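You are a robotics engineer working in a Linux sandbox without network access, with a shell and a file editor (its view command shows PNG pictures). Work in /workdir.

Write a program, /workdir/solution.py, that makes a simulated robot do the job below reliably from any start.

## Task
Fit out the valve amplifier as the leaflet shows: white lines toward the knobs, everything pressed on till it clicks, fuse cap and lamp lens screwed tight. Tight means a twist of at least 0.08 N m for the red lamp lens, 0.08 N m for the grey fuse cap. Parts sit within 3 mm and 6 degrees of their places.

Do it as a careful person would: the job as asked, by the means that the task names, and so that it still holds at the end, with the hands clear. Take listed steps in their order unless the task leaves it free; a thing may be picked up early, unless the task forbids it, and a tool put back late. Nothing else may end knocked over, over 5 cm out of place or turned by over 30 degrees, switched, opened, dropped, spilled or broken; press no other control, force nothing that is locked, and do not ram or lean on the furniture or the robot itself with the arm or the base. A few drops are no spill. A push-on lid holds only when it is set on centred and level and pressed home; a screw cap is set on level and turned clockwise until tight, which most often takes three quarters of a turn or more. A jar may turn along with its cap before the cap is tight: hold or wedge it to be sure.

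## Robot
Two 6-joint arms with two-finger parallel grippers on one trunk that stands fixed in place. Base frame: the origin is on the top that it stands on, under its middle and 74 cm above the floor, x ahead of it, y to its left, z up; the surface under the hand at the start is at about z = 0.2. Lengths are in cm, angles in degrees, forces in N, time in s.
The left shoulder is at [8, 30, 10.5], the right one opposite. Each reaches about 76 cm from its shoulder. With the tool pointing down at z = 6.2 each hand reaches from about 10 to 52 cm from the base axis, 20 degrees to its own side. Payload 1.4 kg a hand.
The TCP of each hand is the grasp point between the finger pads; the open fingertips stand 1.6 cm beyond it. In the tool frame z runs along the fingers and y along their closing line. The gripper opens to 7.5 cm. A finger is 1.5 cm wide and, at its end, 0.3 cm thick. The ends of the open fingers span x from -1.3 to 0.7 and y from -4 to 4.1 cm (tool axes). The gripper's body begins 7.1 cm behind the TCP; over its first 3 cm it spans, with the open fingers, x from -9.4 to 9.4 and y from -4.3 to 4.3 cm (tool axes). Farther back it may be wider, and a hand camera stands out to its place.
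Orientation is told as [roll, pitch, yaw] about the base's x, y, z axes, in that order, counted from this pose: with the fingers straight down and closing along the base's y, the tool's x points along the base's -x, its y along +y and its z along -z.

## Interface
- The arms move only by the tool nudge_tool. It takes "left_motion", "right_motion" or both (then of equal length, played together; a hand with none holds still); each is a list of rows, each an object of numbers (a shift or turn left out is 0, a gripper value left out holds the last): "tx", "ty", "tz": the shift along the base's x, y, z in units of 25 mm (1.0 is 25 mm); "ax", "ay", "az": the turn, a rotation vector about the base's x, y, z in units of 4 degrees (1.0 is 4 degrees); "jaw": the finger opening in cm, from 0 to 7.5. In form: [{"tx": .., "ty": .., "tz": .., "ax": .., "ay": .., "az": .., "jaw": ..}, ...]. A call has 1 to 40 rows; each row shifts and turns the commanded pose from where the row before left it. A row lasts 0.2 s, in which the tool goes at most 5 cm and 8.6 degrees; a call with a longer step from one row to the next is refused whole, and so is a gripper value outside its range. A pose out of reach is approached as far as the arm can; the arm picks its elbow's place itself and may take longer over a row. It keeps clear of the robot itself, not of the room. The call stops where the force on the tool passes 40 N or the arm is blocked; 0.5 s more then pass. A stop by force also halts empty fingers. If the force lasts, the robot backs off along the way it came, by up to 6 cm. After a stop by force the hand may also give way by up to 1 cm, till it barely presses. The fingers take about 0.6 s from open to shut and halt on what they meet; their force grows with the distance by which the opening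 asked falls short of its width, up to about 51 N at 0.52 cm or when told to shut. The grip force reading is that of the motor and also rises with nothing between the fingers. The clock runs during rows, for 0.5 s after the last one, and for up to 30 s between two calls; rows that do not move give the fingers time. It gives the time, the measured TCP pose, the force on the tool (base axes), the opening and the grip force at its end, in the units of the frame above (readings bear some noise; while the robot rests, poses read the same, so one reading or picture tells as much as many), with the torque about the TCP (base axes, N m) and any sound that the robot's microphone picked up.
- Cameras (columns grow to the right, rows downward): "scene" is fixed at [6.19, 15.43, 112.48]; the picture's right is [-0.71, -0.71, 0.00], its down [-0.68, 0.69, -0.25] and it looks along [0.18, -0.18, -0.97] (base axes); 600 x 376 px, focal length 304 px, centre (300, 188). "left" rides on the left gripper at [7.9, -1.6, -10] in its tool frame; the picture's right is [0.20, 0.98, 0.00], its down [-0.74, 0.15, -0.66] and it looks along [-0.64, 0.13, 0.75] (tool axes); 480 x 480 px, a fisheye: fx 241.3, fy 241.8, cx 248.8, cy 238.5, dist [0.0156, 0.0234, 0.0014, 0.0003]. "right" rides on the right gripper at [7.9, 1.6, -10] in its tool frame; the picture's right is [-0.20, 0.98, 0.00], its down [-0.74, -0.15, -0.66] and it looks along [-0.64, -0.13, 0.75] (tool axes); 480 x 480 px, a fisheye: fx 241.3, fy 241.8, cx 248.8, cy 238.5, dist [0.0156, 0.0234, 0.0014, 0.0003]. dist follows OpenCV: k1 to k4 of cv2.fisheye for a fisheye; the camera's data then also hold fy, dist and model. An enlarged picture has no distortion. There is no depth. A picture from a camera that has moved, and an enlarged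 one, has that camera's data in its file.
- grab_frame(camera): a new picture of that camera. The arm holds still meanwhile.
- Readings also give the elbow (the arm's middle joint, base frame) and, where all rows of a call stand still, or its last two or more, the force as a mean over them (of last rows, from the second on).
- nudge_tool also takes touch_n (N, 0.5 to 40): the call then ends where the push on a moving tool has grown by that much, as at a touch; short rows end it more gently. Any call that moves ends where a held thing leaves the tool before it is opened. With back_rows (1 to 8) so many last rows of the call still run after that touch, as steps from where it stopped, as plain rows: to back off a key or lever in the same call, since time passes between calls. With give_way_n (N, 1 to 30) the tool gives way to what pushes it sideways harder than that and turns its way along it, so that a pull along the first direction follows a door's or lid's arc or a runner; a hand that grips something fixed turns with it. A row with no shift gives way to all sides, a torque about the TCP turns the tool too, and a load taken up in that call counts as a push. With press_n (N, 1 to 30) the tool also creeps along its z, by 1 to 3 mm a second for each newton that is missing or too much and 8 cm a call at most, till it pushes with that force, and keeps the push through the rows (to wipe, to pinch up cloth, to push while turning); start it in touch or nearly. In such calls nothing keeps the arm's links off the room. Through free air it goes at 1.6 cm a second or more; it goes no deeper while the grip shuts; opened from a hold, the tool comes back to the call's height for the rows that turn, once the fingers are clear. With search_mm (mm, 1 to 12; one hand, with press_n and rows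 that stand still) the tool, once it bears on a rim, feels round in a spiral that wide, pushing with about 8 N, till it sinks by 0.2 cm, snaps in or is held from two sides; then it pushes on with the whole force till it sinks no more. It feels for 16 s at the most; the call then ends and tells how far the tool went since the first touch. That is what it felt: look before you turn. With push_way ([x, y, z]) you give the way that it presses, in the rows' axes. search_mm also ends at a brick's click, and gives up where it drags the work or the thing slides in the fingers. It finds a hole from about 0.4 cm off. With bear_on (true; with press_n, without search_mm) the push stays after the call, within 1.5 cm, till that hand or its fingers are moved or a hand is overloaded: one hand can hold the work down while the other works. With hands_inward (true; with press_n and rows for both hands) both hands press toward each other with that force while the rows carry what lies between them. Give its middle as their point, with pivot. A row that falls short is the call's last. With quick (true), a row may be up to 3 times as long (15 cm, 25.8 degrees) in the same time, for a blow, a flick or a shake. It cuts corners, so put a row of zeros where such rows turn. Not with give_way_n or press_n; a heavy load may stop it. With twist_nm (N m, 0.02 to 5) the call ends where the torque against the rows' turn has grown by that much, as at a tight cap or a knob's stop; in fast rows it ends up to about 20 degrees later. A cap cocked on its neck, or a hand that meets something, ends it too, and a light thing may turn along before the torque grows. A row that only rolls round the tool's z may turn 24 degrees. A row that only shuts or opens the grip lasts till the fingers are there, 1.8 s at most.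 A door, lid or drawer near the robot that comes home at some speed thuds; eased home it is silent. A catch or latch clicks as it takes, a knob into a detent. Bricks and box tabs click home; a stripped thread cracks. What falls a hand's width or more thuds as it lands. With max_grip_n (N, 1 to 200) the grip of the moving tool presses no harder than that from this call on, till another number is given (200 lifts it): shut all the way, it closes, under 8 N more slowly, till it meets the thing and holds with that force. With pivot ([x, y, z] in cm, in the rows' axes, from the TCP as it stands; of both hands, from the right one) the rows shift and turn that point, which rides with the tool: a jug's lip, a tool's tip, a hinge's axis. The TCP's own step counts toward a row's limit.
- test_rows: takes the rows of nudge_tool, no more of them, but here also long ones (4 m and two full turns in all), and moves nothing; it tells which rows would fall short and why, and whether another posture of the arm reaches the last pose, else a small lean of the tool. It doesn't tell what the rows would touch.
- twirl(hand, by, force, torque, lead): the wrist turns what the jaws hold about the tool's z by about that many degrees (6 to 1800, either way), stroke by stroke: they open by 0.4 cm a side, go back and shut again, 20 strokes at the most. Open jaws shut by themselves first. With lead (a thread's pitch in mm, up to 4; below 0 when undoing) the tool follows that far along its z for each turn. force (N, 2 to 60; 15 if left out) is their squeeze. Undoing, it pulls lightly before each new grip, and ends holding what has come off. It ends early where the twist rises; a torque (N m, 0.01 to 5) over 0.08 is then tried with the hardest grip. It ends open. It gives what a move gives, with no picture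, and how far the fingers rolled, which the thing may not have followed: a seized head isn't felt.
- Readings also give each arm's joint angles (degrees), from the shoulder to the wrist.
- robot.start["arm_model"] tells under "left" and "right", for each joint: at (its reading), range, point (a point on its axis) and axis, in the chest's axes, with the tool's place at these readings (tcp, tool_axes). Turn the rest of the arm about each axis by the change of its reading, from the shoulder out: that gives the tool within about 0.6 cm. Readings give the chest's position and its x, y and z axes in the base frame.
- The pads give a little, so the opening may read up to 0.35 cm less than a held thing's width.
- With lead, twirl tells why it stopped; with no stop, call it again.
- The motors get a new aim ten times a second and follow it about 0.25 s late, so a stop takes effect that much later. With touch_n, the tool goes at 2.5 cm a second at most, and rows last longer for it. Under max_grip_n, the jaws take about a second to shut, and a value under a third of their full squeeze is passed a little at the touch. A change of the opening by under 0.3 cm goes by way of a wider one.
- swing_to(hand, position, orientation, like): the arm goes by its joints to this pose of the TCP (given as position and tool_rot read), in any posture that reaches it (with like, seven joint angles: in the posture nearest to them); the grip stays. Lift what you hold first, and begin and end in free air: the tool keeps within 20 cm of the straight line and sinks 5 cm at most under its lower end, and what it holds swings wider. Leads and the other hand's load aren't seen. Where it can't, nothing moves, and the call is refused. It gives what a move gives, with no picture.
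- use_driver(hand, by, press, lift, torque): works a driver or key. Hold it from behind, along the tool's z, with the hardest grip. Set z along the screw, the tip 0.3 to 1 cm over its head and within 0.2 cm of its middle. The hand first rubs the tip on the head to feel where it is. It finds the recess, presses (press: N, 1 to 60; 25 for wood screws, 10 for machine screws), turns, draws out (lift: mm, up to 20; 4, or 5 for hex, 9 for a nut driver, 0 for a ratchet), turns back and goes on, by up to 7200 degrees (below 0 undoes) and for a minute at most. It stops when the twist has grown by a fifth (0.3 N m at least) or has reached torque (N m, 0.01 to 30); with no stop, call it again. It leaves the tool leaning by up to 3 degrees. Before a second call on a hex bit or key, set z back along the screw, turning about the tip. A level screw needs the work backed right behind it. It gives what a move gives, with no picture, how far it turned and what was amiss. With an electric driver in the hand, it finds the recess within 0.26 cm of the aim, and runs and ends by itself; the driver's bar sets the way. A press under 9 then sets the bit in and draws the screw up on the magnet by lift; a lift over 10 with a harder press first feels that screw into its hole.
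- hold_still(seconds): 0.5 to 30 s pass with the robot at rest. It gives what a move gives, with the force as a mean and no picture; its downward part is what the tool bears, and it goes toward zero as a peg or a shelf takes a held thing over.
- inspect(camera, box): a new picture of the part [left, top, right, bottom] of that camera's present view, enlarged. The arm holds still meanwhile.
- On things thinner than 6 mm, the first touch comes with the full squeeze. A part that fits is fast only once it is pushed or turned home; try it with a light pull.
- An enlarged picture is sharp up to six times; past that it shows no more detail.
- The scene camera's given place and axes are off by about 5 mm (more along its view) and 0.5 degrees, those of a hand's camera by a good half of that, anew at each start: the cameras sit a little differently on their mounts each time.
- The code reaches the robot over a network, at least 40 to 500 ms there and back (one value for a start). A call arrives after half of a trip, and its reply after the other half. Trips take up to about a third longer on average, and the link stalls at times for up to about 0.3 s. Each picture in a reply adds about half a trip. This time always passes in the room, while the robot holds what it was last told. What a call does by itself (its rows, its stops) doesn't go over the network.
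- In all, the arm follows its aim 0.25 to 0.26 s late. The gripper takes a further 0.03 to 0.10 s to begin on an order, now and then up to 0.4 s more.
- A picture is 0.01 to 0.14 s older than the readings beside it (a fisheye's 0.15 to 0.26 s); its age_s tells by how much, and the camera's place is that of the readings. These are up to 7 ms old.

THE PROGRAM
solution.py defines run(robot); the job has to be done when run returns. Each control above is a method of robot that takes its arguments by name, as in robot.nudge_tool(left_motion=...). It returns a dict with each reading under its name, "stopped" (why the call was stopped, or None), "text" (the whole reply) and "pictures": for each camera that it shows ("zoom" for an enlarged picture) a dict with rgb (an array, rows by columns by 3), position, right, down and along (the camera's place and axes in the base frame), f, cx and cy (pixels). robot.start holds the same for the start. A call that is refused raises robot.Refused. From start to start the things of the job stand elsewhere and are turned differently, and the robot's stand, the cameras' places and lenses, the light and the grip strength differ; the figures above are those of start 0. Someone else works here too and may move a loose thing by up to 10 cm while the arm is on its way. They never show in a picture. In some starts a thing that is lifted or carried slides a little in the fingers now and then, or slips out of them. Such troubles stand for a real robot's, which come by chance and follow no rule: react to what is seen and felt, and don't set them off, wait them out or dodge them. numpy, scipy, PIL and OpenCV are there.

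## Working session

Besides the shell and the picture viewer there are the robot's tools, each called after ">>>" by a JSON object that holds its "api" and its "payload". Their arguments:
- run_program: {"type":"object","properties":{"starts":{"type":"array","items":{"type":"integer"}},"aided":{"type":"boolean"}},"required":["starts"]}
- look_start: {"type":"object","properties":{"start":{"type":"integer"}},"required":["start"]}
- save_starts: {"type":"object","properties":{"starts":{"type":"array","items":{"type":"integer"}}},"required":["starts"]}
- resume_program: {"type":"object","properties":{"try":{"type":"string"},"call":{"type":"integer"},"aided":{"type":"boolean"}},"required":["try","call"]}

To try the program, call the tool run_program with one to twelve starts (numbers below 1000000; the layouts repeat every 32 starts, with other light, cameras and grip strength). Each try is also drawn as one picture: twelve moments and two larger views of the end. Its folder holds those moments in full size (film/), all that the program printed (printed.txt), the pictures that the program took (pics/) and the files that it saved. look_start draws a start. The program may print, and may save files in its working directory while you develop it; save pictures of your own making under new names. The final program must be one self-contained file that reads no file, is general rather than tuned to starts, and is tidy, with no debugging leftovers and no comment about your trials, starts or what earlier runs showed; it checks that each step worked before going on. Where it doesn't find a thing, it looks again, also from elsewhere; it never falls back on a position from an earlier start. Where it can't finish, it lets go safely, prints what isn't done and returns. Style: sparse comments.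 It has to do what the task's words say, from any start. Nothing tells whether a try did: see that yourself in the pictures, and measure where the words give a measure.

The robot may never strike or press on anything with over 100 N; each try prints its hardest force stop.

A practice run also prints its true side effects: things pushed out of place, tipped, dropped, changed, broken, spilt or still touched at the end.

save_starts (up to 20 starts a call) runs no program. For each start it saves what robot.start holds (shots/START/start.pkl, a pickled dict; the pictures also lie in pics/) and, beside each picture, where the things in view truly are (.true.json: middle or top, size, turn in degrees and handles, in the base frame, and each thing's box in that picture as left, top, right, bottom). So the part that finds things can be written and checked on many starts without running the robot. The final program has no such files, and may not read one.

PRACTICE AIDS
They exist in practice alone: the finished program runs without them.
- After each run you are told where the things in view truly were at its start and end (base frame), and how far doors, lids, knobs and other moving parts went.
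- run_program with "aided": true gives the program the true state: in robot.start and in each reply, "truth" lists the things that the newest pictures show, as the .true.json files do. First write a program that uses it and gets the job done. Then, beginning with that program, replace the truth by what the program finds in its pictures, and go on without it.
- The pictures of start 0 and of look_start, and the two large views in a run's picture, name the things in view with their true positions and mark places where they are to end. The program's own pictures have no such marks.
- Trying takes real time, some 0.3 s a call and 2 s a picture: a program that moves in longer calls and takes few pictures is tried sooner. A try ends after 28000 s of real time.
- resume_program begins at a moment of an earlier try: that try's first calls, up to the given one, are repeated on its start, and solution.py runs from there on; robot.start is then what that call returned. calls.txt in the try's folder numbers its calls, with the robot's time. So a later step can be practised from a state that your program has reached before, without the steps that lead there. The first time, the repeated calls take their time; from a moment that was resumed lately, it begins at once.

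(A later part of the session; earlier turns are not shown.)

```bash
cd /workdir; awk -F'[[ ]' '$2>=575 && $2<=750' runs/033_start79/log.txt | cut -c1-260 | head -70; grep -n "FOUND" runs/033_start79/log.txt | head -2 | cut -c1-1200
```

```text
[578 881s p125]     check 2 [-.00 .00 .01][.1 .1 .0] 0.42 sh [-.12 .01 .05] [.01 .05 .02]  ERR[-.3 .5 -.0] tilt0/0 yaw2
[578 881s p125]   IN B True
[578 881s p125]   SEATED B [.3 -.5 .0] yaw -2.0 tilt 0 fitted True
[578 881s p125] STEP 7 B cpu59 real1317
[578 881s p125]  study B[5.2 37.3 2.0]L-140
[582 885s p127]     study 1 [.05 -.21 -.21][-1.2 1.3 -1.7] proof 0.07 (47/17) sh [-.03 -.03 -.06]  ERR[-1.5 .7 -.0] tilt83/85
[582 885s p127]     line False -63.0 unseen 250 tilt83/85
[582 885s p127]  pick B[5.2 37.3 2.0]L-141 left turn160 tilt65 h7.7 jaw+1.3 cost 14.0
[585 888s p128]     pick 1 [-.04 .06 .01][.1 -.1 .7] proof 0.09 (45/27) sh [.05 -.15 -.15]  ERR[-1.5 .7 -.0] tilt84/85
[589 894s p128]   grip 4.22 True
[590 896s p128]   seat the rack[-5 23]150 turn160 tilt65 h7.8
[600 914s p130]     reg [.16 -.05 .00] 0.94 way [-.7 .6 .4]
[600 914s p130]     reg [.42 -.04 .08] 0.93 way [-.3 -.8 .5]
[600 914s p130]     measure 2 [-.54 .62 .05][3.1 1.5 .0] 0.41 sh [.02 -.02 -.02] [-.02 .02 .02]  ERR[-1.2 .4 .0] tilt4/3 yaw91
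[600 914s p130]     measure 2 [-.55 .64 .05][3.1 1.2 -.0] 0.43 sh [.01 -.01 -.02] [-.01 .01 .02]  ERR[-1.2 .4 .0] tilt4/3 yaw91
[600 914s p130]     line True -89.7 unseen 0 yaw1
[600 914s p130]   seat the rack[-5 23]60 turn-110 tilt68 h7.8
[610 922s p132]     reg [.19 -.02 -.03] 0.93 way [-.7 .6 .4]
[610 922s p132]     reg [.44 .00 .10] 0.93 way [-.3 -.8 .5]
[610 922s p132]     measure 2 [.01 -.07 .05][-.7 -.0 -.0] 0.41 sh [.02 -.03 -.02] [-.02 .03 .02]  ERR[-1.2 .4 .1] tilt2/2 yaw2
[610 922s p132]     measure 2 [.01 -.08 .05][-.8 -.1 -.0] 0.41 sh [.02 -.03 -.02] [-.02 .03 .02]  ERR[-1.2 .4 .1] tilt2/2 yaw2
[610 922s p132]     line True 0.1 unseen 0 yaw2
[622 936s p132]   press True dip:0.57 2:-0.03
[624 939s p132]   RACKED B[-4.5 23.4 6.4]
[624 939s p132]  pick B[-4.5 23.4 6.4] right turn10 tilt30 h7.7 jaw+2.4 cost 1.0
[629 949s p133]     pick 1 [.01 .03 .00][.2 -.0 -.0] proof 0.15 (50/29) sh [.22 .22 .11]  ERR[-1.3 .4 .0] tilt0/0 yaw1
[631 953s p133]   grip 4.21 True
[632 955s p133]   seat socket 4[1 -6]0 turn10 tilt30 h7.7
[648 975s p133]     home 14 4.7 [.94 .14 .64][.5 -2.8 .1] [-1 -15 109 52 5 8]
[652 982s p135]     reg [.00 -.16 -.06] 0.35 way [-.6 -.0 .8]
[652 982s p135]     reg [.04 -.00 -.04] 0.36 way [-.3 .8 .5]
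[652 982s p135]     measure 2 [.20 -.33 -.07][-1.7 -2.5 -.1] 0.24 sh [-.08 .03 -.14] [.02 -.08 .10]  ERR[.2 .3 1.4] tilt5/11 yaw0
[652 982s p135]     measure 2 [-.50 -.36 .47][-1.0 -4.1 -.1] 0.27 sh [-.01 .14 .00] [-.06 -.15 .02]  ERR[-.7 .2 1.9] tilt7/11 yaw0
[652 982s p135]     line False 175.0 unseen 242 yaw175
[655 987s p136]     reg [.01 -.03 -.00] 0.40 way [.4 .8 .5]
[655 987s p136]     measure 3 [-.11 .04 -.00][-.0 1.0 -.1] 0.26 sh [-.03 .13 .03] [.01 -.15 .03] [.02 .04 -.06]  ERR[-.7 .3 1.9] tilt6/12 yaw175
[655 987s p136]     measure 3 [-.96 .00 -.77][-.5 3.6 -.6] 0.22 sh [.15 .10 -.05] [-.22 -.01 .00] [.04 -.08 .00]  ERR[-1.3 .3 1.2] tilt3/12 yaw174
[655 987s p136]     line False -51.0 unseen 151 yaw124
[655 987s p136]   seat the rack[-11 30]120 turn-114 tilt27 h7.1
[668 1011s p138]     reg [.21 -.38 .06] 0.34 way [-.6 .0 .8]
[668 1011s p138]     reg [.04 -.14 .00] 0.95 way [-.1 .9 .5]
[668 1011s p138]     measure 2 [-.40 .19 -.00][1.3 2.9 -.0] 0.19 sh [-.21 .10 -.28] [.00 -.00 .00]  ERR[.0 .4 1.6] tilt3/55 yaw121
[668 1011s p138]     measure 2 [-1.36 -.39 -.02][-.6 -1.8 .3] 0.23 sh [.19 -.14 .40] [-.00 .00 -.00]  ERR[-1.4 .0 1.6] tilt3/55 yaw122
[668 1011s p138]     line False -4.0 unseen 131 yaw118
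[671 1013s p139]     reg [.02 -.19 -.05] 0.94 way [-.2 .8 .5]
[671 1013s p139]     measure 3 [.04 -.11 .00][-.4 -1.5 .1] 0.22 sh [.22 -.05 .44] [-.02 .00 -.02] [.01 -.00 .01]  ERR[-1.5 -.0 1.7] tilt4/55 yaw118
[671 1013s p139]     measure 3 [.49 -.11 .14][-2.0 -7.6 -1.2] 0.22 sh [.09 -.14 .29] [.00 .00 -.00] [-.00 .00 .00]  ERR[-1.7 .1 1.8] tilt10/55 yaw116
[671 1013s p139]     line False 0.0 unseen 131 yaw116
[671 1013s p139]   seat the rack[-11 30]110 turn-110 tilt18 h6.6
[685 1028s p139]     home 14 2.4 [-.09 -.02 .06][-1.2 -4.8 -.9] [63 25 78 62 -18 -64]
[689 1030s p141]     reg [.93 -.09 .06] 0.00 way [-.5 .1 .9]
[689 1030s p141]     reg [.13 -.12 .01] 0.95 way [-.1 .8 .5]
[689 1030s p141]     measure 2 [.11 -.24 .21][-.6 -1.3 .8] 0.23 sh [.08 .05 .12] [-.00 -.00 -.00]  ERR[-1.8 -.0 2.0] tilt6/59 yaw117
[689 1030s p141]     measure 2 [-.25 1.10 .96][1.5 5.5 -5.7] 0.20 sh [.06 .20 -.12] [-.00 -.00 .00]  ERR[-1.5 1.2 2.8] tilt1/59 yaw110
[689 1030s p141]     line False 0.0 unseen 131 yaw117
[692 1036s p142]     reg [.48 -.01 .10] 0.70 way [-.7 .4 .7]
[692 1036s p142]     measure 3 [-.02 .18 .11][1.1 1.3 -.2] 0.22 sh [.04 -.08 .08] [-.00 -.00 .00] [.00 .00 -.00]  ERR[-1.7 .1 2.2] tilt5/59 yaw117
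[692 1036s p142]     measure 3 [-.21 .73 .40][.8 2.9 -3.9] 0.22 sh [.15 .12 -.07] [.00 .00 -.00] [-.00 -.01 .00]  ERR[-1.7 .7 2.5] tilt3/59 yaw113
[692 1036s p142]     line False 0.0 unseen 131 yaw117
[706 1050s p142]     home 14 3.5 [.16 -.07 -.05][-1.1 -4.2 -1.2] [63 26 78 62 -18 -64]
[709 1055s p142]   press True dip:0.42 2:-0.28
[711 1058s p142]   RACKED B[-11.0 29.7 6.4]
[711 1058s p142]  study B[-11.0 29.7 6.4]
[716 1065s p144]     study 1 [-.02 -.22 .03][.2 -2.9 -.0] proof -0.47 (18/1) sh [-.18 -.14 .17]  ERR[-1.2 .1 2.5] tilt3/82 yaw114
[719 1066s p145]     study 2 [-.66 .14 .02][1.6 4.5 .0] proof -0.37 (23/0) sh [-.05 -.01 .00] [-.07 -.00 -.03]  ERR[-1.1 .4 2.5] tilt5/82 yaw113
[719 1066s p145]  SNAG the big brown valve is not where it was @ persist:2309 <lambda>:2537 fit:2318 fetch:2215 study:1909
[732 1094s p149]   survey 200 4
[735 1098s p150]     verify 1 B[-11.1 29.5 2.8]L0 proof -0.03 (29/5) sh [-.06 -.01 .19]  ERR[-1.1 .2 -1.0] tilt74/82
[738 1101s p151]     verify 2 B[-11.1 29.5 2.8]L0 proof -0.10 (24/4) sh [-.23 .04 .07] [.31 -.12 .07]  ERR[-.9 .1 -1.0] tilt75/82
[741 1105s p152]     verify 1 B[-12.3 29.1 6.4] proof -0.45 (27/0) sh [-.16 -.06 .07]  ERR[-2.5 -.3 2.5] tilt2/82 yaw-177
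14:[118 170s p43]   FOUND C[-5.0 38.7 1.8]L820.00 ERR[-1.5 .4 -.1] tilt89/90 C[-24.7 23.0 4.5]0.00 ERR[-1.0 -.4 .0] tilt1/0 yaw116 r[22.0 28.5 4.0]0.00 ERR[-1.1 1.2 .1] tilt0/0 yaw-29 r[-1.2 35.1 2.4]L-840.35 ERR[-1.5 .5 -.1] tilt67/65 can[-9.2 -28.1 4.3]0.00 can[8.8 -21.6 4.4]0.00 ERR[.4 .7 -.0] tilt0/0 B[5.2 37.3 2.0]L-1400.00 ERR[-1.5 .7 .0] tilt85/85 B[-19.7 19.7 2.0]L1130.00 ERR[-1.0 -.1 -.0] tilt83/84 T[8.5 23.8 5.6]0.00 ERR[-1.1 .8 .0] tilt1/0 yaw-164 f[-10.8 23.3 1.8]0.00 ERR[-1.2 .3 -.0] tilt1/0 lens[-21.7 -17.4 1.0]0.00 cap[2.8 -33.2 1.3]0.00 ERR[.8 .5 -.0] tilt0/0 K[9.1 -37.3 1.1]0.00 ERR[.9 .7 .1] tilt0/0 k[-9.5 -21.6 1.1]0.00 k?
17:[135 193s p50]   FOUND k[14.1 -23.0 1.1]0.00 ERR[.7 .9 -.1] tilt1/0
```

```bash
cd /workdir; cat src/find.py src/station.py
```

```text
def colour_cast(view):
    """A camera's tint, from how it shows the chassis' grey deck."""
    P = lattice(np.array([-2.0, 0, DECK]), (8, 15), 1.0).reshape(-1, 3)
    tone = np.log(view.tones(view.project(P[view.sees(P)]), 1.0))
    return np.float32(np.median(tone - tone.mean(1, keepdims=True), 0) - (-0.025, 0.04, -0.015))


def features(view, blur):
    """For each pixel: its colour as in the colour table, and the doubled direction of its edge."""
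    tone = np.log(cv2.GaussianBlur(view.rgb.astype(np.float32), (0, 0), max(0.5 * blur, 0.7)) + 12) - view.cast
    gx, gy = (cv2.Sobel(tone, -1, k, 1 - k) * max(blur, 1.4) / 8 for k in (1, 0))
    xx, yy, xy = (gx * gx).sum(-1), (gy * gy).sum(-1), (gx * gy).sum(-1)
    edge = cv2.GaussianBlur(np.dstack([xx - yy, 2 * xy, xx + yy]), (0, 0), max(0.6 * blur, 0.7))
    colour = tone @ np.float32([(1, 0, 1 / 3), (-1, -1, 1 / 3), (0, 1, 1 / 3)])
    return colour, edge[..., :2] / (edge[..., 2:] + 0.02)


def edge_fit(kind, foot, axis, view, maps, shown):
    """For N poses, the weighted fit of all four sides of the outline to the edges in one view, and the weight."""
    eye = view.eye.astype(np.float32)
    spacing = min(0.9, 0.25 * kind.length)
    P, across, weight = kind.sketch.outline(foot, axis, eye, spacing)
    uv = view.project(P)
    u, v = np.moveaxis(view.project(P + 0.002 * np.cross(across, eye - P)) - uv, -1, 0)
    edge = view.read(uv, maps[1])
    fit = (edge[..., 0] * (v * v - u * u) - 2 * edge[..., 1] * u * v) / (u * u + v * v + 1e-9)
    weight = weight * shown(P, uv) / weight.sum(1, keepdims=True)
    _, _, angle, slope, side, _ = kind.sketch.table(spacing)
    angle = np.where(side == 0, angle, side * (math.pi / 2 - np.arctan(slope)))
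    sides = np.maximum(np.cos(angle[:, None] - np.arange(4) * math.pi / 2), 0) ** 2
    each = (np.maximum((fit * weight) @ sides, 0) + 0.006) / (weight @ sides + 0.03)
    return np.stack([4 / (1 / (each + 0.08)).sum(1) * weight.sum(1), weight.sum(1)])[..., None]


def colour_fit(kind, foot, axis, view, maps, shown):
    """For N poses, how well each of the part's colours shows and stands out in one view, weighted, and the weights."""
    spot, normal, beside, tint, spread = kind.skin
    R, out, high = facing(foot, axis, view.eye.astype(np.float32))
    p = spot.T[:, None]
    d = np.stack([out, 0 * out, high]) - p
    P = foot[:, None] + spot @ R
    uv = view.project(P)
    square = (d * normal.T[:, None]).sum(0) / np.hypot(d[0], d[2])
    weight = np.clip(2 * square - 0.3, 0, 1) * ~kind.shape.hidden(p, d) * shown(P, uv)
    colour = view.read(uv, maps[0])
    fit = 1 / (1 + ((((colour - tint) / spread) ** 2).sum(-1) / 4.5) ** 2)
    fit = np.maximum(fit, 0.4 * normal[:, 2] * (colour[..., 2] > 5.25))
    change = (colour - view.read(view.project(foot[:, None] + beside @ R), maps[0])) ** 2 @ np.float32((120, 120, 25))
    return np.stack([fit * weight * change / (change + 1), weight]) @ kind.patches


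def gather(fit, sets, views, blur):
    """Sums a fit over the views that show each pose; sets are (kind, middles, axes)."""
    sums = [np.zeros((2, len(middle), kind.patches.shape[1]), np.float32) for kind, middle, _ in sets]
    for view in views:
        maps = None
        for (kind, middle, axis), total in zip(sets, sums):
            top = middle + 0.8 * kind.radius * UP
            seen = np.flatnonzero(view.inside(view.project(top)) & (view.scale(top) > 4))
            _, first, back = np.unique(np.rint(top[seen]) @ (1e6, 1e3, 1), return_index=True, return_inverse=True)
            seen = seen[view.sees(top[seen[first]])[back]]
            for at in range(0, len(seen), 1500):
                k = seen[at:at + 1500]
                maps = maps or features(view, blur * np.median(view.scale(middle[seen])))
                foot, up = np.float32([middle[k] - axis[k] * kind.length / 2, axis[k]])
                total[:, k] += fit(kind, foot, up, view, maps, lambda P, uv: view.inside(uv)) / (1 + (view.doubt / blur) ** 2)
    return sums


def colour_score(sums):
    share = sums[1] / (sums[1] + 0.5) + 0.2
    share[:, 0] = 1.2
    return np.exp(1.6 * (np.log((sums[0] + 0.025) / (sums[1] + 0.1)) * share).sum(1) / share.sum(1))


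def edge_score(sums):
    return np.sqrt(sums[0, :, 0] / (sums[1, :, 0] + 0.35))


def likeness(kind, T, views, shifts):
    """How much like a part of this kind the views look at a pose: over 0.2 for most that are one."""
    colours, edges = np.zeros((2, 1, 1)), np.zeros((2, 1, 1))
    for view, shift in zip(views, shifts):
        foot, axis = np.float32([[T[:3, 3] + shift], [T[:3, 2]]])
        scale = min(14 / min(kind.radius, 1), view.scale(foot[0]))
        patch = view.patch(foot[0] + axis[0] * kind.length / 2, 0.6 * kind.length + 2, scale)
        given = kind, foot, axis, patch, features(patch, 2.0), lambda P, uv: view.sees(P)
        colours, edges = colours + colour_fit(*given), edges + edge_fit(*given)
    return float(colour_score(colours)[0] * edge_score(edges)[0])


def ground(P):
    """Height of the table, the rack or the chassis under each point."""
    x, y = np.abs(P[..., 0]), P[..., 1]
    return np.where((x < 11.5) & (abs(y) < 16), DECK, np.where((x < 12.7) & (y > 20) & (y < 32.4), RACK_TOP, MAT / 2))


def lean(P):
    """The way in which a valve at each point would lean on the chassis, if it is near enough."""
    ways = spin(2, np.arange(0, 360, 90))[:, :, 0]
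    return (ground(P[..., None, :] + 3 * ways) > ground(P)[..., None] + 4) @ ways


def foot_height(kind, P):
    floor = ground(P)
    return np.where((floor == RACK_TOP) & (kind.length > 3) & (kind is not CAN), 0.6 if kind.line else MAT, floor)


def grounded(kind, T):
    """A pose set plumb on what is under it, or for a lying part kept from sinking in."""
    middle = apply(T, kind.length / 2 * UP)
    if T[2, 2] > (0.99 if kind.line and lean(middle).any() else 0.9):
        return pose(frame(UP, T[:3, 0]), (middle[0], middle[1], foot_height(kind, middle)))
    return raised(T, max(MAT / 2 + kind.radius - 0.03 * kind.slant - middle[2], 0))


def resting_poses(kind, cells, step, lying):
    """Middles and axes of a part at rest about the cells of a 2 cm grid."""
    count = round(2 / step)
    fine = np.array([(i, j, 0) for i in range(count) for j in range(count)]) * 2 / count - (1 - 1 / count, 1 - 1 / count, 0)
    P = (cells[:, None] + fine).reshape(-1, 3)
    if not lying:
        P[:, 2] = foot_height(kind, P) + kind.length / 2
        leaning = P[lean(P).any(1) & bool(kind.line)]
        return np.r_[P, leaning], unit(np.r_[0 * P, 0.25 * lean(leaning)] + UP)
    P[:, 2] = ground(P) + kind.radius
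    turns = spin(2, np.linspace(0, 360, max(12, round(2.4 * kind.length / step)), endpoint=False))
    middle, axis = np.repeat(P, len(turns), 0), np.tile(turns[:, :, 0], (len(P), 1))
    rise = ground(middle + 0.4 * kind.length * axis) - ground(middle - 0.4 * kind.length * axis)
    axis = unit(axis + np.clip(rise * 2 / kind.length, -1.2, 1.2)[:, None] * UP)
    middle[:, 2] = np.where(rise == 0, middle[:, 2], 0.9 + np.abs(axis[:, 2]) * kind.length / 2)
    return middle, axis


def propose(wanted, views, cells):
    """Rough poses of parts among the cells, as (kind, pose); wanted are (kind, lying)."""
    rough = []
    for coarse, step in ((False, 0.5), (True, 1.0)):
        sets = [(kind, *resting_poses(kind, cells, step, lying)) for kind, lying in wanted if (lying and kind.length > 4) == coarse]
        colours = [colour_score(sums) for sums in gather(colour_fit, sets, views, 0.5 * step)]
        picks = [np.argsort(-score)[:8000] for score in colours]
        sets = [(kind, middle[k], axis[k]) for (kind, middle, axis), k in zip(sets, picks)]
        for (kind, middle, axis), colour, k, edges in zip(sets, colours, picks, gather(edge_fit, sets, views, 0.5 * step)):
            score = colour[k] * edge_score(edges)
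            least = 0.15 * score.max()
            for _ in range(8):
                k = score.argmax()
                if score[k] > least:
                    rough.append((kind, pose(frame(axis[k]), middle[k] - axis[k] * kind.length / 2)))
                score[(np.linalg.norm(middle - middle[k], axis=1) < 1.3 + 0.15 * kind.length) & (axis @ axis[k] > 0.6)] = 0
    return rough


def at_rest(kind, T, aside, up=0.3, turn=3.0):
    """What is known of a part that rests about so many cm from a pose."""
    middle = pose(p=(0, 0, kind.length / 2))
    turn = turn * np.array((1, 1, 0.3) if abs(T[2, 2]) > 0.9 else (2, 2, 2.7))
    known = near(T @ middle, (aside, aside, up), turn)
    return lambda X: known(X @ middle)


def examine(kind, T, views):
    """Refines a rough pose in the views that show it best; gives its likeness and the pose."""
    spots = apply(T, kind.balls[:, :3]) + 0.7 * kind.radius * UP
    worth = np.array([view.sees(spots).mean() * min(view.scale(spots[0]) - 4, 10) / (1 + view.doubt) for view in views])
    views = [views[k] for k in np.argsort(-worth)[:4] if worth[k] > 0.3 * worth.max()]
    if worth.max() < 1:
        return 0.0, T
    T, _, shifts = align(kind.sketch, views, T, at_rest(kind, T, 0.4), (1.2, 0.5), 0.3 * min(kind.radius, 1))
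    return likeness(kind, T, views, shifts), T


def prove(kind, T, views, known, reach=1.0):
    """Fits a part to near views: how well they bear it out (over 0 if it is there), its pose, and the views' shifts."""
    T, share, shifts = align(kind.shape, views, T, known, (reach, 0.4 * reach, 0.15), 0.15 * min(1.0, 2 * kind.radius))
    return share - kind.least_share + 0.1 * math.log(likeness(kind, T, views, shifts) / 0.15 + 1e-3), T, shifts


def scrutinise(kind, T, views):
    """Like prove, for a part that rests about a pose; a lying one is also tried shifted, swung and end for end."""
    starts, best = [T], (-np.inf,)
    if T[2, 2] < 0.9:
        starts += [backed(T, share * kind.length) for share in (0.12, -0.12)]
        for height, turn in ((0.27, 180), (0.5, 180), (0.27, 18), (0.27, -18)):
            pivot = pose(p=apply(T, height * kind.length * UP))
            starts.append(pivot @ pose(spin(2, turn)) @ inv(pivot) @ T)
    elif len(views) > 1:
        starts += [raised(T, 0.5), raised(T, 1.0)]
    for start in starts:
        if best[0] < 0.17:
            fit = prove(kind, start, views, at_rest(kind, start, 0.4, 0.1 if T[2, 2] > 0.9 else 0.2))
            best = fit if fit[0] > best[0] + 0.03 else best
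    return best


def in_view(kind, T, view):
    """The share of a part's outline that a view shows."""
    P, _, weight = kind.shape.outline(T[None, :3, 3], T[None, :3, 2], view.eye, 0.3)
    return (view.sees(P) * weight).sum() / weight.sum()


def overlap(kind, T, other, U):
    gaps = np.linalg.norm(apply(T, kind.balls[:, :3])[:, None] - apply(U, other.balls[:, :3]), axis=-1)
    return (gaps < 0.8 * (kind.balls[:, 3:] + other.balls[:, 3])).any()


BLANKET = box((-45, -70, 0), (40, 70, 12.5))  # all that parts not yet found may take up


def work_area():
    """Places on the table where loose parts may be."""
    P = lattice(np.array([-0.5, 1.0, 0.0]), (34, 47), 2.0).reshape(-1, 3)
    P[:, 2] = ground(P) + 1.4
    return P[np.hypot(P[:, 0], P[:, 1]) < 53]


def swung(arm, turn, lean):
    """The raised posture, turned outward and leaning ahead by so many degrees."""
    return RAISED + (turn * SIDE[arm.hand], lean, -0.7 * lean, 0.3 * lean, 0, 0)


class Station:
    """The robot at its bench: where things are, how to get about and how to look."""

    def __init__(self, robot):
        self.robot, self.rng = robot, np.random.default_rng(1)
        self.arms = [Arm(robot, hand) for hand in SIDE]
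        self.scene = View(robot.start["pictures"]["scene"])
        self.body, self.fixed, self.studs, self.parts = [], [], stud_solids(), [Part(berth.kind) for berth in LEAFLET]
        self.unknown, self.way_out, self.rack, self.fuse_hole = [BLANKET], None, [], None

    def other(self, arm):
        return self.arms[arm is self.arms[0]]

    def loose(self, but=None):
        return [s for part in self.parts if part is not but and part.T is not None for s in part.solids()]

    def things(self, but=None):
        return self.fixed + self.studs + self.loose(but)

    def room(self, arm, q, solids=None, most=6.0, **hand):
        """Clearance of an arm in each of the postures q."""
        if not len(q):
            return np.zeros(0)
        P, radii = arm.balls(q + arm.offset, arm.base, **hand)
        solids = [s for s in solids or self.things() + self.unknown + self.other(arm).solids() if s not in self.body]
        return np.min([clearance(P, radii, solids, most), (P[..., 2] - radii).min(1) - MAT, arm.leeway(q, **hand)], 0)

    def go(self, arm, q, jaw=None):
        arm.jaw = arm.jaw if jaw is None else jaw
        solids = self.things() + self.unknown + self.other(arm).solids()
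        arm.travel(route(arm.q, q, lambda via: self.room(arm, via, solids), self.rng), jaw)

    def park(self, arm):
        if np.abs(arm.q - arm.parked).max() > 5:
            self.go(arm, arm.parked)

    def stand_clear(self):
        """Raises the arms and swings them out of the scene camera's way."""
        bench = lattice(np.array([35.0, -5, 6]), (15, 36), 3.0).reshape(-1, 3)
        for arm in self.arms:
            arm.parked = max([swung(arm, turn, lean) for turn in (75, 95, 115, 135) for lean in (0, 25, 48)],
                             key=lambda q: in_sight(bench, self.scene.eye, arm.solids(q=q)).mean() - abs(q[0]) / 1500 - q[1] / 600)
            here = fk(arm.hand, arm.q)
            q, margin = ik(arm.hand, np.array([nudged(here, np.array([0, 0, 12, 0, -lean, 0])) for lean in range(20, 65, 5)]))
            arm.travel([arm.q, q[np.argmax(np.minimum(margin, 3))], RAISED, arm.parked])

    def around(self, place):
        """The parts that may hide what is at a place."""
        known = [part.solids() for part in self.parts if part.T is not None]
        return [s for solids in known if min(s.distance(place[None])[0] for s in solids) > 0 for s in solids]

    def overlook(self, place, half):
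        """A picture of the scene camera, enlarged about a place."""
        scene = self.scene
        whole = np.array(scene.rgb.shape[1::-1])
        size = whole * np.clip(half * scene.scale(place) / whole[1], 1 / 12, 0.49)
        uv = np.clip(scene.project(place), size, whole - size)
        frame_box = [float(v) for v in np.clip(np.r_[uv - size, uv + size], 0, np.tile(whole, 2))]
        view = View(self.robot.inspect(camera="scene", box=frame_box)["pictures"]["zoom"], scene.T)
        view.screens = self.fixed + self.arms[0].solids(6.0) + self.arms[1].solids(6.0) + self.around(place)
        view.doubt, view.cast = 0.07, scene.cast
        return view

    def look(self, arm, place, half):
        view = arm.look(place, half)
        arms = arm.fingers() + arm.solids(5.0)[:2] + self.other(arm).solids(5.0, load=False)
        view.screens = self.fixed + [solid for solid in arms if solid.distance(view.eye[None])[0] > 0] + self.around(place)
        view.cast = arm.lens.cast
        return view

    def find_chassis(self):
        """Places the scene camera and the robot in the bench frame, if the sockets show."""
        scene = self.scene
        for guess in guess_chassis(View(self.robot.grab_frame(camera="scene")["pictures"]["scene"]))[:10]:
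            scene.T = inv(guess) @ scene.told
            view = self.overlook(SOCKETS.mean(0), 15)
            told = view.T
            seen = sight_sockets(view, SOCKETS, 2.0, (3, 3))
            if seen and len(seen[0]) >= 5:
                break
        else:
            return False

        def shift(x):
            return pose(spin(2, x[8]), (x[6], x[7], 0))

        def misfit(x):
            pixels = view.project(seen[0], nudged(shift(x) @ told, x)) - seen[1]
            return np.r_[pixels.ravel() / 0.1, x / (0.5, 0.5, 0.8, 0.4, 0.4, 0.4, 20, 20, 20)]
        x = least_squares(misfit, np.zeros(9)).x
        scene.T, scene.cast = nudged(shift(x) @ scene.T, x), colour_cast(view)
        stand = shift(x) @ inv(guess)
        self.body = body_solids(stand)
        for arm in self.arms:
            arm.stand = stand
            arm.set_error(arm.error)
        return True

    def find_rack(self):
        T = sight_rack(self.overlook(RACK_HOLES.mean(0), 17))
        self.fixed = chassis_solids() + [Solid(T @ solid.T, solid.half) for solid in bench_solids()] + self.body
        self.rack = [Berth("the rack", None, RACK_HOLE, place, -1.4, 1.4, hold="rest") for place in apply(T, RACK_HOLES)]
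        self.fuse_hole = T @ FUSE_HOLE

    def postures(self, arm, low, high, count):
        """Random postures with the tool in a box, and the camera's pose in each."""
        rng, T = self.rng, np.tile(np.eye(4), (count, 1, 1))
        T[:, :3, :3] = (spin(2, rng.uniform(-180, 180, count)) @ spin(1, -rng.uniform(0, 55, count))
                        @ spin(2, rng.uniform(-120, 120, count)) @ TOOL_DOWN)
        T[:, :3, 3] = rng.uniform(low, high, (count, 3))
        q, margin = arm.joints_for(T)
        return q[margin > 6], T[margin > 6]

    def calibrate(self, arm, count=8):
        """Learns an arm's errors by looking at the empty sockets in postures that differ widely."""
        for wider in (0, 6, 12, 18):
            q, T = self.postures(arm, (-16, -22 - wider, 16), (9, 22 + wider, 25 + wider / 2), 20000 + 4000 * wider)
            eye = (T @ arm.mount)[:, :3, 3]
            seen = arm.faces(T, SOCKETS) & (unit(eye[:, None] - SOCKETS)[..., 2] > 0.6 - wider / 100)
            q = q[(seen.sum(1) >= 6) & (eye[:, 0] < 6)][:600]
            q = q[self.room(arm, q) > 3]
            if len(q) > 80:
                break
        for _ in range(3):
            if len(q) < count:
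                break
            picks = [np.argmin(np.abs(q - np.median(q, 0)).sum(1))]
            while len(picks) < count - len(arm.sights):
                picks.append(np.linalg.norm((q[:, None] - q[picks]) / q.std(0), axis=-1).min(1).argmax())
            todo, q = list(q[picks]), np.delete(q, picks, 0)
            while todo:
                self.go(arm, todo.pop(0))
                arm.wait()
                view = arm.look()
                seen = sight_sockets(view, SOCKETS, 2.8, (1.5, 4))
                if seen:
                    arm.learn(view, seen[0])
                    arm.lens.cast += (colour_cast(view) - arm.lens.cast) / len(arm.sights)
                todo.sort(key=lambda goal: apart(goal, arm.q))
            if len(arm.sights) >= count - 1:
                return
        if len(arm.sights) < 4:
            raise Snag("the %s hand's camera does not find the sockets" % arm.hand)

    def cover(self, look, cells, half):
        """Enlarged pictures from one viewpoint that take in the cells."""
        views, least = [], min(8, len(cells) / 8)
        while len(cells) > least and len(views) < 9:
            beside = np.linalg.norm(cells[:, None] - cells, axis=-1) < 0.9 * half
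            group = beside[beside.sum(1).argmax()]
            if group.sum() <= least:
                break
            views.append(look(cells[group].mean(0) + 2 * UP, half))
            cells = cells[~group & ~(views[-1].sees(cells) & views[-1].sees(cells + 5 * UP))]
        return views

    def survey(self, cells, visits):
        """Pictures that show the cells from several sides."""
        cells = cells[clearance(cells[:, None], np.array([0.4]), self.fixed) > 0]
        scene = self.scene
        scene.screens = self.fixed + self.arms[0].solids(5.0) + self.arms[1].solids(5.0)
        views = self.cover(self.overlook, cells[scene.sees(cells)], 16)
        options = []
        for arm in self.arms:
            q, T = self.postures(arm, cells.min(0) + (-12, -12, 16), cells.max(0) + (8, 12, 30), 5000)
            clear = np.flatnonzero(self.room(arm, q[:260]) > 4)[:120]
            for goal, eye, seen in zip(q[clear], (T[clear] @ arm.mount)[:, :3, 3], arm.faces(T[clear], cells)):
                way = unit(eye - cells)
                worth = seen * np.clip(4 * way[:, 2] - 2, 0, 1) * np.clip((62 - np.linalg.norm(eye - cells, axis=1)) / 20, 0, 1)
                worth[worth > 0] *= in_sight(cells[worth > 0], eye, self.things())
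                options.append((arm, goal, way, worth))
        for _ in range(visits if options else 0):
            seen = np.array([view.sees(cells) for view in views] + [np.zeros(len(cells))])
            ways = np.array([unit(view.eye - cells) for view in views] + [cells])
            need = 0.3 ** (seen / np.maximum((seen * ((ways[:, None] * ways).sum(-1) > 0.97)).sum(1), 1)).sum(0)
            gains = [need * worth * np.clip(8 * (1 - (seen * (ways * way).sum(-1)).max(0)), 0, 1) for _, _, way, worth in options]
            best = int(np.argmax([gain.sum() for gain in gains]))
            arm, goal = options.pop(best)[:2]
            if gains[best].sum() < 0.006 * len(cells) or not options:
                break
            self.reach(arm, goal)
            arm.wait()
            views += self.cover(lambda place, half: self.look(arm, place, half), cells[gains[best] > 0.02], 17)
        return views

    def reach(self, arm, q, jaw=None):
        """Takes an arm to a posture; the other arm makes way if need be."""
        other = self.other(arm)
        if self.room(arm, np.linspace(arm.q, q, 12), other.solids()).min() < 3.5:
            self.park(other)
        try:
            self.go(arm, q, jaw)
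        except NoWay:
            self.park(other)
            self.go(arm, q, jaw)
```

```bash
cd /workdir; ls runs/033_start79 | head -30; cat src/parts.py; cat exp/trace.py
```

```text
calls.txt
film
film.png
log.txt
pics
printed.txt
solution.py
state00.pkl
state01.pkl
state02.pkl
state03.pkl
state04.pkl
state05.pkl
state06.pkl
state07.pkl
state08.pkl
state09.pkl
state10.pkl
state11.pkl
state12.pkl
state13.pkl
state14.pkl
views.pkl


# Colours as log(red / green), log(blue / green) and log brightness, then the spread of each.
BLUE = (-0.34, 0.43, 4.35, 0.13, 0.13, 0.4)
RED = (0.9, -0.18, 4.1, 0.2, 0.1, 0.4)
SCARLET = (1.15, -0.17, 4.35, 0.38, 0.1, 0.5)
BROWN = (0.345, -0.32, 4.05, 0.065, 0.12, 0.36)
BLACK = (0.02, -0.11, 3.68, 0.12, 0.13, 0.3)
GREY = (-0.035, -0.07, 4.2, 0.04, 0.055, 0.3)
SLATE = (-0.03, -0.03, 4.72, 0.018, 0.018, 0.35)
MIRROR = (-0.037, -0.055, 4.45, 0.035, 0.04, 0.3)
SILVER = (-0.03, -0.05, 5.0, 0.02, 0.025, 0.42)
NICKEL = (0.03, -0.13, 4.9, 0.08, 0.1, 0.4)
BRASS = (0.09, -0.49, 4.72, 0.025, 0.06, 0.5)
CREAM = (0.0, -0.23, 4.6, 0.04, 0.05, 0.32)


class Kind:
    """A sort of part. Its frame has z along its axis, from its foot, and x toward its white line.

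    body: stretches (s, s, radius); grips: heights at which to hold it; line: (s, s, radius) of the white line;
    skin: rings (colour, s, radius, axial share of the normal, radius of what lies beside it);
    sketch: the edges that show from afar; slant: of its axis when it lies; doubt: how easily other things pass for it."""

    slant = doubt = 0.0

    def __init__(self, name, body, grips, shape, skin, line=None, sketch=None):
        self.name, self.body, self.grips, self.shape, self.line = name, body, grips, shape, line
        self.length, self.radius = body[-1][1], max(r for _, _, r in body)
        self.standoff = min(self.length - grips[0], 3.2) + 2.6
        self.least_share = 0.42 if self.length > 4 else 0.55
        self.balls = np.array([(0, 0, s, r) for a, b, r in body for s in
                               np.linspace(min(a + 0.8 * r, (a + b) / 2), max(b - 0.8 * r, (a + b) / 2), math.ceil((b - a) / r))])
        spots = []
        for colour, s, r, lean, beside in skin:
            for angle in (45, 135, 225, 315) if lean else (-35, -12, 12, 35):
                way, out = spin(2, angle)[:, 0], spin(2, angle if lean else math.copysign(90, angle))[:, 0]
                spots.append((s * UP + r * way, lean * UP + math.sqrt(1 - lean ** 2) * way, s * UP + beside * out, colour[:3], colour[3:]))
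        colours = [ring[0] for ring in skin]
        patches = np.float32([[colour == each for each in dict.fromkeys(colours)] for colour in colours]).repeat(4, 0)
        self.skin, self.patches, self.sketch = np.float32(spots).swapaxes(0, 1), patches / patches.sum(0), sketch or shape


def valve(name, colour, bulb, grips, glass, dome):
    top = bulb[-1][1]
    crown = [v for a in np.radians([0, 12, 25, 40, 55, 70]) for v in (top - 1.15 * (1 - math.sin(a)), dome * math.cos(a))]
    rings, flanks = [(1.4, 1.5, 1.5), (3.4, 1.5, 1), (top - 1.15, dome, 0.3)], [(1.5, 1.5, 1.5, 3.3, 1.5), (1, *crown)]
    opaque = [(1.4, 3.4, 1.5), (top - 1.15, top - 0.6, dome - 0.11), (4.3, top - 2, 1.15)]
    shape = Shape(rings + [(4.3, 1.2, 0.5), (top - 2, 1.2, 0.3)], flanks + [glass], opaque)
    sketch = Shape(rings, flanks + [(0.7, 4.4, 1.05, top - 2, 1.05)], opaque)
    skin = [(colour, 1.9, 1.5, 0, 2.1), (colour, 2.9, 1.5, 0, 2.1), (GREY, 4.9, 1.15, 0, 1.9), (GREY, top - 2.6, 1.15, 0, 1.9),
            (MIRROR, top - 0.8, dome - 0.1, 0, 2.1), (MIRROR, top - 0.3, 0.95, 0.85, 2.1)]
    return Kind(name, [(0, 1.4, 1.0), (1.4, 3.4, 1.5)] + bulb, grips, shape, skin, (1.65, 3.15, 1.53), sketch)


def button(name, radius, height, grip, side, top):
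    shape = Shape([(0, radius - 0.01, 1), (height, radius - 0.09, 1)], [(1, 0, radius, height - 0.1, radius)],
                  [(0, height - 0.1, radius - 0.01)])
    skin = [(top, height, r, 1, radius + 0.4) for r in (0.2, radius - 0.4)] + [(side, height / 2, radius, 0, radius + 0.5)]
    return Kind(name, [(0, height, radius)], (grip,), shape, skin)


CAPACITOR = Kind("blue capacitor", [(0, 1.4, 1.0), (1.4, 2.6, 1.5), (2.6, 8.9, 1.75)], (6.4, 5.0, 7.8),
                 Shape([(1.4, 1.5, 1), (2.6, 1.72, 1), (8.88, 1.66, 0.6), (8.92, 1.35, 1)],
                       [(1, 1.5, 1.5, 2.5, 1.5), (1, 2.8, 1.75, 8.7, 1.75)], [(1.4, 2.6, 1.5), (2.6, 8.8, 1.74), (8, 8.9, 1.65)]),
                 [(BLUE, 3.3, 1.75, 0, 2.3), (BLUE, 8.2, 1.75, 0, 2.3), (BLUE, 8.9, 1.55, 1, 2.3), (BLACK, 1.9, 1.5, 0, 2.1),
                  (SILVER, 8.9, 0.8, 1, 1.55)], (3.2, 8.3, 1.78))
SMALL = valve("small red valve", RED, [(3.4, 7.8, 1.4)], (5.0, 5.9), (0.5, 3.6, 1.43, 6.6, 1.43), 1.42)
TALL = valve("tall black valve", BLACK, [(3.4, 10.0, 1.65)], (6.8, 5.4, 8.1), (0.5, 4.2, 1.65, 8.6, 1.65), 1.62)
BIG = valve("big brown valve", BROWN, [(3.4, 5.5, 1.8), (5.5, 8.9, 2.2), (8.9, 11.6, 1.6)], (7.7,),
            (0.4, 3.6, 1.45, 5, 1.78, 7.2, 2.2, 8, 2.2, 8.6, 2.05, 9.8, 1.5), 1.5)
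CAN = Kind("screening can", [(0, 8.5, 1.9)], (6.4, 7.2, 7.8),
           Shape([(0, 1.92, 1), (8.5, 1.7, 1), (8.5, 0.78, 1)], [(1, 0, 1.92, 1, 1.92, 1.2, 1.88, 8.1, 1.88)],
                 [(0, 8.2, 1.88), (8, 8.5, 1.7)]),
           [(SILVER, 8.5, 1.25, 1, 2.3), (SILVER, 8.5, 1.25, 1, 0.2), (MIRROR, 7.0, 1.9, 0, 2.5)])
FUSE = Kind("fuse", [(0, 3.2, 0.3)], (2.9,),
            Shape([(3.2, 0.27, 1), (2.6, 0.31, 0.5), (0.6, 0.31, 0.5), (0, 0.27, 1)], [(1, 0, 0.305, 3.2, 0.305)], [(0, 3.2, 0.3)]),
            [(NICKEL, 1.0, 0.3, 0, 0.8), (NICKEL, 2.3, 0.3, 0, 0.8), (NICKEL, 2.9, 0.3, 0, 0.8), (SILVER, 3.2, 0.05, 1, 0.7)])
CAP = button("grey fuse cap", 1.1, 2.3, 1.6, GREY, SLATE)
LENS = button("red lamp lens", 1.13, 1.9, 1.4, RED, SCARLET)
BIG_KNOB = button("big cream knob", 1.58, 2.0, 1.35, CREAM, BRASS)
KNOB = button("small black knob", 1.09, 2.0, 1.35, BLACK, BRASS)
BIG.slant, CAP.doubt = 6.0, 0.1
PAD = np.array([-0.2, 0.0, 1.0])  # the point of the tool that is laid on a part's axis


def grasp_poses(turn, tilt, height):
    """Tool poses in a part's frame. At turn 0 the camera is on the white line's side; tilt lowers the camera."""
    turn, tilt, height = np.broadcast_arrays(turn, tilt, height)
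    G = np.zeros(turn.shape + (4, 4))
    G[..., :3, :3] = spin(2, turn + 180) @ spin(1, -tilt) @ TOOL_DOWN
    G[..., :3, 3] = height[..., None] * UP - G[..., :3, :3] @ PAD
    G[..., 3, 3] = 1
    return G

YC={0: -7.5, 1: -12.5, 2: -2.5, 3: -12.5, 4: -12.5, 5: 2.5, 6: -22.5, 7: -2.5, 8: -2.5, 9: -22.5, 10: 2.5, 11: -7.5, 12: -2.5, 13: -22.5, 14: -12.5, 15: -22.5, 16: -2.5, 17: -7.5, 18: -2.5, 19: -22.5, 20: -2.5, 21: -7.5, 22: -32.5, 23:0, 24: 2.5, 25: -2.5, 26: -12.5, 27: -22.5, 28: -7.5, 29: -2.5, 30: -12.5, 31: -12.5}
SN=dict(zip([k.name for k in (CAPACITOR,SMALL,TALL,BIG,CAN,CAP,LENS,BIG_KNOB,KNOB,FUSE)],'C r T B can cap lens K k f'.split()))
def F(v,d=2): return '['+' '.join(('%.*f'%(d,x)).replace('0.','.',int(abs(x)<.995)) for x in np.ravel(v))+']'
def D6(d): return F(d[:3])+F(d[3:],1)
def terr(k,T):
    c=apply(T,(0,0,k.length/2));L=[t for t in DEV.get('last') or [] if t['name'] in NAMES and NAMES[t['name']].name==k.name]
    if not L: return ''
    o=np.array([35,YC[DEV['start']%32],0]);t=min(L,key=lambda t:np.linalg.norm(t['centre']-o-c))
    s=' ERR'+F(c-(t['centre']-o),1)+' tilt%d/%d'%(round(math.degrees(math.acos(min(1,T[2,2])))),t.get('tilt') or 0)
    if k.line and T[2,2]>.9: s+=' yaw%.0f'%wrap(math.degrees(math.atan2(T[1,0],T[0,0]))-t['yaw']+90)
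    return s
def where(k,T): return SN[k.name]+('?' if T is None else F(apply(T,(0,0,k.length/2)),1)+('' if T[2,2]>.9 else 'L%d'%math.degrees(math.atan2(T[1,2],T[0,2]))))
def gtxt(G): return 'turn%.0f tilt%.0f h%.1f'%(wrap(math.degrees(math.atan2(-G[0,1],G[1,1]))-180),math.degrees(math.atan2(-G[2,0],-G[2,2])),apply(G,PAD)[2])
def keep(tag,views,*a):
    if DEV.get('keep',True):
        with open('views.pkl','ab') as f: pickle.dump((DEV['n'],tag,[pack(v) for v in views],a,DEV.get('last')),f)
def hook(owner,name,before=None,after=None):
    f=owner[name] if isinstance(owner,dict) else getattr(owner,name)
    def g(*a,**kw):
        c=before(*a,**kw) if before else None
        r=f(*a,**kw)
        if after: after(r,c,*a,**kw)
        return r
    owner.__setitem__(name,g) if isinstance(owner,dict) else setattr(owner,name,g)
KINDS=(CAPACITOR,SMALL,TALL,BIG,CAN,CAP,LENS,BIG_KNOB,KNOB,FUSE)
def _align(r,c,shape,views,T,known,reaches,spacing=.2):
    who=sys._getframe(2).f_code.co_name
    if who=='examine': return
    if who=='prove': DEV['share']=r[1];return
    k=next((k for k in KINDS if k.shape is shape),None)
    if who in('aimed_views','register'): log('    reg',F(r[0][:3,3]-T[:3,3]),'%.2f'%r[1],'way',F(unit(views[0].eye-T[:3,3]),1));keep('reg',views,T,r);return
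    log('   ',who,len(views),D6(difference(T,r[0])),'%.2f'%r[1],'sh',*[F(s) for s in r[2]],terr(k,r[0]));keep(who,views,k.name,T,r)
def _like(r,c,k,T,views,shifts):
    who=sys._getframe(2).f_code.co_name
    DEV['like']=r
def _scr(r,c,k,T,views,*a):
    who=c or sys._getframe(2).f_code.co_name
    log('   ',who,len(views),where(k,T) if who=='verify' else D6(difference(T,r[1])),'proof %.2f (%d/%d)'%(r[0],100*DEV['share'],100*DEV['like']),'sh',*[F(s) for s in r[2]],terr(k,r[1]));keep(who,views,k.name,T,r)
def _exam(r,c,k,T,views):
    DEV.setdefault('scores',{})[r[1].tobytes()]=r[0]
def _ident0(self,views,cells,fallen):
    keep('identify',views,cells,fallen,self.arms[0].stand,list(DEV['truth'].values()),[(p.kind.name,p.T) for p in self.parts]);return [p for p in self.parts if p.T is None]
def _ident(r,c,self,*a):
    last=DEV.get('last');DEV['last']=list(DEV['truth'].values());o=[]
    for p in c:
        e='' if p.T is None else terr(p.kind,p.T)
        o.append(where(p.kind,p.T)+('' if p.T is None else '%.2f'%DEV['scores'].get(p.T.tobytes(),0))+(e if e and max(abs(float(x)) for x in e[5:e.index(']')].split())>.6 else ''))
    DEV['last']=last;log('  FOUND',*o)
def _insert(r,c,self):
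    berth=c.berth
    if not berth: return
    if not berth.kind: return log('  RACKED',where(c.kind,c.T))
    if not c.kind.line and DEV.get('last'): self.overlook(c.middle,5)
    log('  IN',SN[c.kind.name],c.fitted)
    for t in DEV.get('last') or []:
        if t['name'] in NAMES and NAMES[t['name']].name==berth.kind.name:
            d=np.array(t['centre'])-[35,YC[DEV['start']%32],0]-apply(berth.T,(0,0,berth.kind.length/2))
            if np.linalg.norm(d)<2.5: log('  SEATED',SN[berth.kind.name],F(d,1),'yaw',wrap(t['yaw']+90) if berth.kind.line else '','tilt',t.get('tilt'),'fitted',c.fitted)
def trace():
    G=globals()
    hook(G,'align',after=_align);hook(G,'likeness',after=_like);hook(G,'examine',after=_exam);hook(G,'scrutinise',after=_scr);hook(G,'prove',after=lambda r,c,*a:sys._getframe(2).f_code.co_name=='pick' and _scr(r,'pick',*a))
    hook(Scout,'identify',_ident0,_ident)
    hook(Station,'survey',lambda s,*a:DEV['truth'].clear(),lambda r,c,s,cells,v:log('  survey',len(cells),len(r)))
    hook(Station,'find_rack',None,lambda r,c,s:log('rack',D6(difference(FUSE_HOLE,s.fuse_hole))))
    hook(Station,'calibrate',None,lambda r,c,s,arm:log('cal',arm.hand,len(arm.sights)))
    hook(Scout,'study',lambda s,p:log(' study',where(p.kind,p.T)))
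    hook(Part,'find_line',None,lambda r,c,p,v,T:p.kind.line and log('    line',r[1],'%.1f'%wrap(rotvec((inv(T)@r[0])[:3,:3])[2]),'unseen',p.unseen.sum(),terr(p.kind,r[0]).split(' ')[-1]))
    hook(Planner,"plan",None,lambda r,c,s,p:DEV.__setitem__('plan','%.1f%s'%(r[0][0],' RELAY' if r[1] else '')))
    hook(Job,'pick',lambda s,p,arm,G,jaw:log(' pick',where(p.kind,p.T),arm.hand,gtxt(G),'jaw+%.1f'%(jaw-2*p.kind.radius),'cost',DEV['plan']))
    hook(Job,'grip',None,lambda r,c,s,arm,*a:log('  grip',arm.gap,bool(r)))
    hook(Job,'put_down',lambda s,r:s.hold.part,lambda r,c,*a:log(' put down',where(c.kind,c.T)))
    hook(Job,'plan_seat',None,lambda r,c,s:log('  seat',r[0] and (r[0].name+F(r[0].place[:2],0)+'%.0f'%difference(r[0].T,r[1])[5]),gtxt(inv(s.hold.held))))
    hook(Job,'press',lambda s,*a:DEV.__setitem__('press',[]),lambda r,c,*a:log('  press',r,*DEV['press']))
    def _push(r,c,arm,T,point,force=None):
        fr=sys._getframe(2).f_locals
        if 'height' in fr: DEV['press'].append('%s:%.2f'%('dip' if force is None else '%d'%-force[2],fr['height']()))
    hook(Arm,'push',None,_push);hook(Arm,'dip',None,_push)
    hook(Arm,'home_in',lambda *a:DEV['n'],lambda r,c,arm,T,pt,*a:r>1.9 and log('    home %d %.1f'%(DEV['n']-c,r),D6(difference(T@pose(p=pt),arm.tool@pose(p=pt))),F(arm.q,0)))
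    hook(Arm,'sweep',None,lambda r,c,arm,q,f,**kw:kw and log('    stroke',r,5*int(np.abs(q-arm.q).sum(1).argmin()),'of',5*len(q)-5,kw['twist_nm'],arm.gap,'Mz',arm.reply[arm.hand+'_moment'][2]))
    hook(Job,'insert',lambda s:s.hold.part,_insert)
    def _rec(s,e):
        log(' SNAG',e,'@',*['%s:%d'%(f.name,f.lineno) for f in traceback.extract_tb(e.__traceback__) if f.name!='g'])
        DEV['snags']=DEV.get('snags',0)+(not isinstance(e,Barred))
        if DEV['snags']>MAXSNAG or os.path.exists('/tmp/stop'): raise Stuck('dev cap')
    hook(Job,'recover',_rec)
    hook(Job,'rake',lambda s,p:log(' RAKE',where(p.kind,p.T)))
    hook(Arm,'home_in',None,lambda r,c,arm,T,pt,*a:sys._getframe(2).f_code.co_name=='slide' and log('    trail',F(apply(T,pt),1),D6(difference(T@pose(p=pt),arm.tool@pose(p=pt))),arm.gap))
class Spy2(Spy):
    def __getattr__(self,k):
        f=Spy.__getattr__(self,k)
        def g(**kw):
            r=f(**kw)
            for t in (r.get('truth') or []) if r['pictures'] else []: DEV['truth'][(t['name'],)+tuple(np.round(np.array(t['centre'])))]=t
            return r
        return g
def snapshot(job,k):
    A=[{a:b for a,b in arm.__dict__.items() if a not in('robot','reply')} for arm in job.arms]
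    P=[(p.T,p.fitted,p.berth and LEAFLET.index(p.berth),p.unseen) for p in job.parts]
    pickle.dump((k,DEV['n'],A,P,(pack(job.scene),job.fuse_hole@inv(FUSE_HOLE),DEV['casts'])),open('state%02d.pkl'%k,'wb'))
def restore(job,path):
    k,DEV['n'],A,P,(sc,rack,casts)=pickle.load(open(path,'rb'));job.scene=unpack(sc);job.unknown=[]
    for arm,d in zip(job.arms,A): arm.__dict__.update(d)
    for p,(T,f,b,u) in zip(job.parts,P): p.T,p.fitted,p.berth,p.unseen=T,f,None if b is None else LEAFLET[b],u
    job.body=body_solids(job.arms[0].stand);globals()['sight_rack']=lambda v:rack;job.find_rack();DEV['n']-=0
    for a,c in zip(job.arms,casts): a.lens.cast=c
    return k
def run(robot):
    DEV['start']=int(os.getcwd().split('start')[-1].split('_')[0]);trace();spy=Spy2(robot)
    if RESUME: spy.start=dict(robot.start,pictures=pickle.load(open('/workdir/shots/0/start.pkl','rb'))['pictures'])
    job=Job(spy);first=0;skip=set()
    for a in job.arms: a.lens=unpack(pack(a.lens))
    try:
        if RESUME: first=restore(job,RESUME)
        else: job.prepare()
        for k,berth in enumerate(LEAFLET):
            if k<first or k not in STEPS or k in skip: continue
            log('STEP',k,SN[berth.kind.name],'cpu%.0f real%.0f'%(time.process_time(),time.time()-DEV['t0']))
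            lens=[a.lens for a in job.arms];DEV['casts']=[l.cast for l in lens]
            for a in job.arms: del a.lens
            if not job.hold: snapshot(job,k)
            for a,l in zip(job.arms,lens): a.lens=l
            DEV['snags']=0
            try: job.persist(lambda: job.fit(berth), lambda: job.done(berth))
            except (Snag,Stuck) as e:
                log('FAILED',k,e);DEV['snags']=0;job.withdraw();job.empty_hand()
                if berth.kind is SMALL: skip.add(k+2)
            if os.path.exists('/tmp/stop') or time.time()-DEV['t0']>MAXREAL: break
    except Exception: log('CRASH',repr(sys.exc_info()[1]),*['%s:%d'%(f.name,f.lineno) for f in traceback.extract_tb(sys.exc_info()[2]) if f.name!='g'])
    job.finish();log('END',[SN[b.kind.name] for b in LEAFLET if not any(p.fitted and p.berth is b for p in job.parts)],'cpu%.0f real%.0f'%(time.process_time(),time.time()-DEV['t0']))
RESUME=None;STEPS=range(15);MAXSNAG=7;MAXREAL=5400
```

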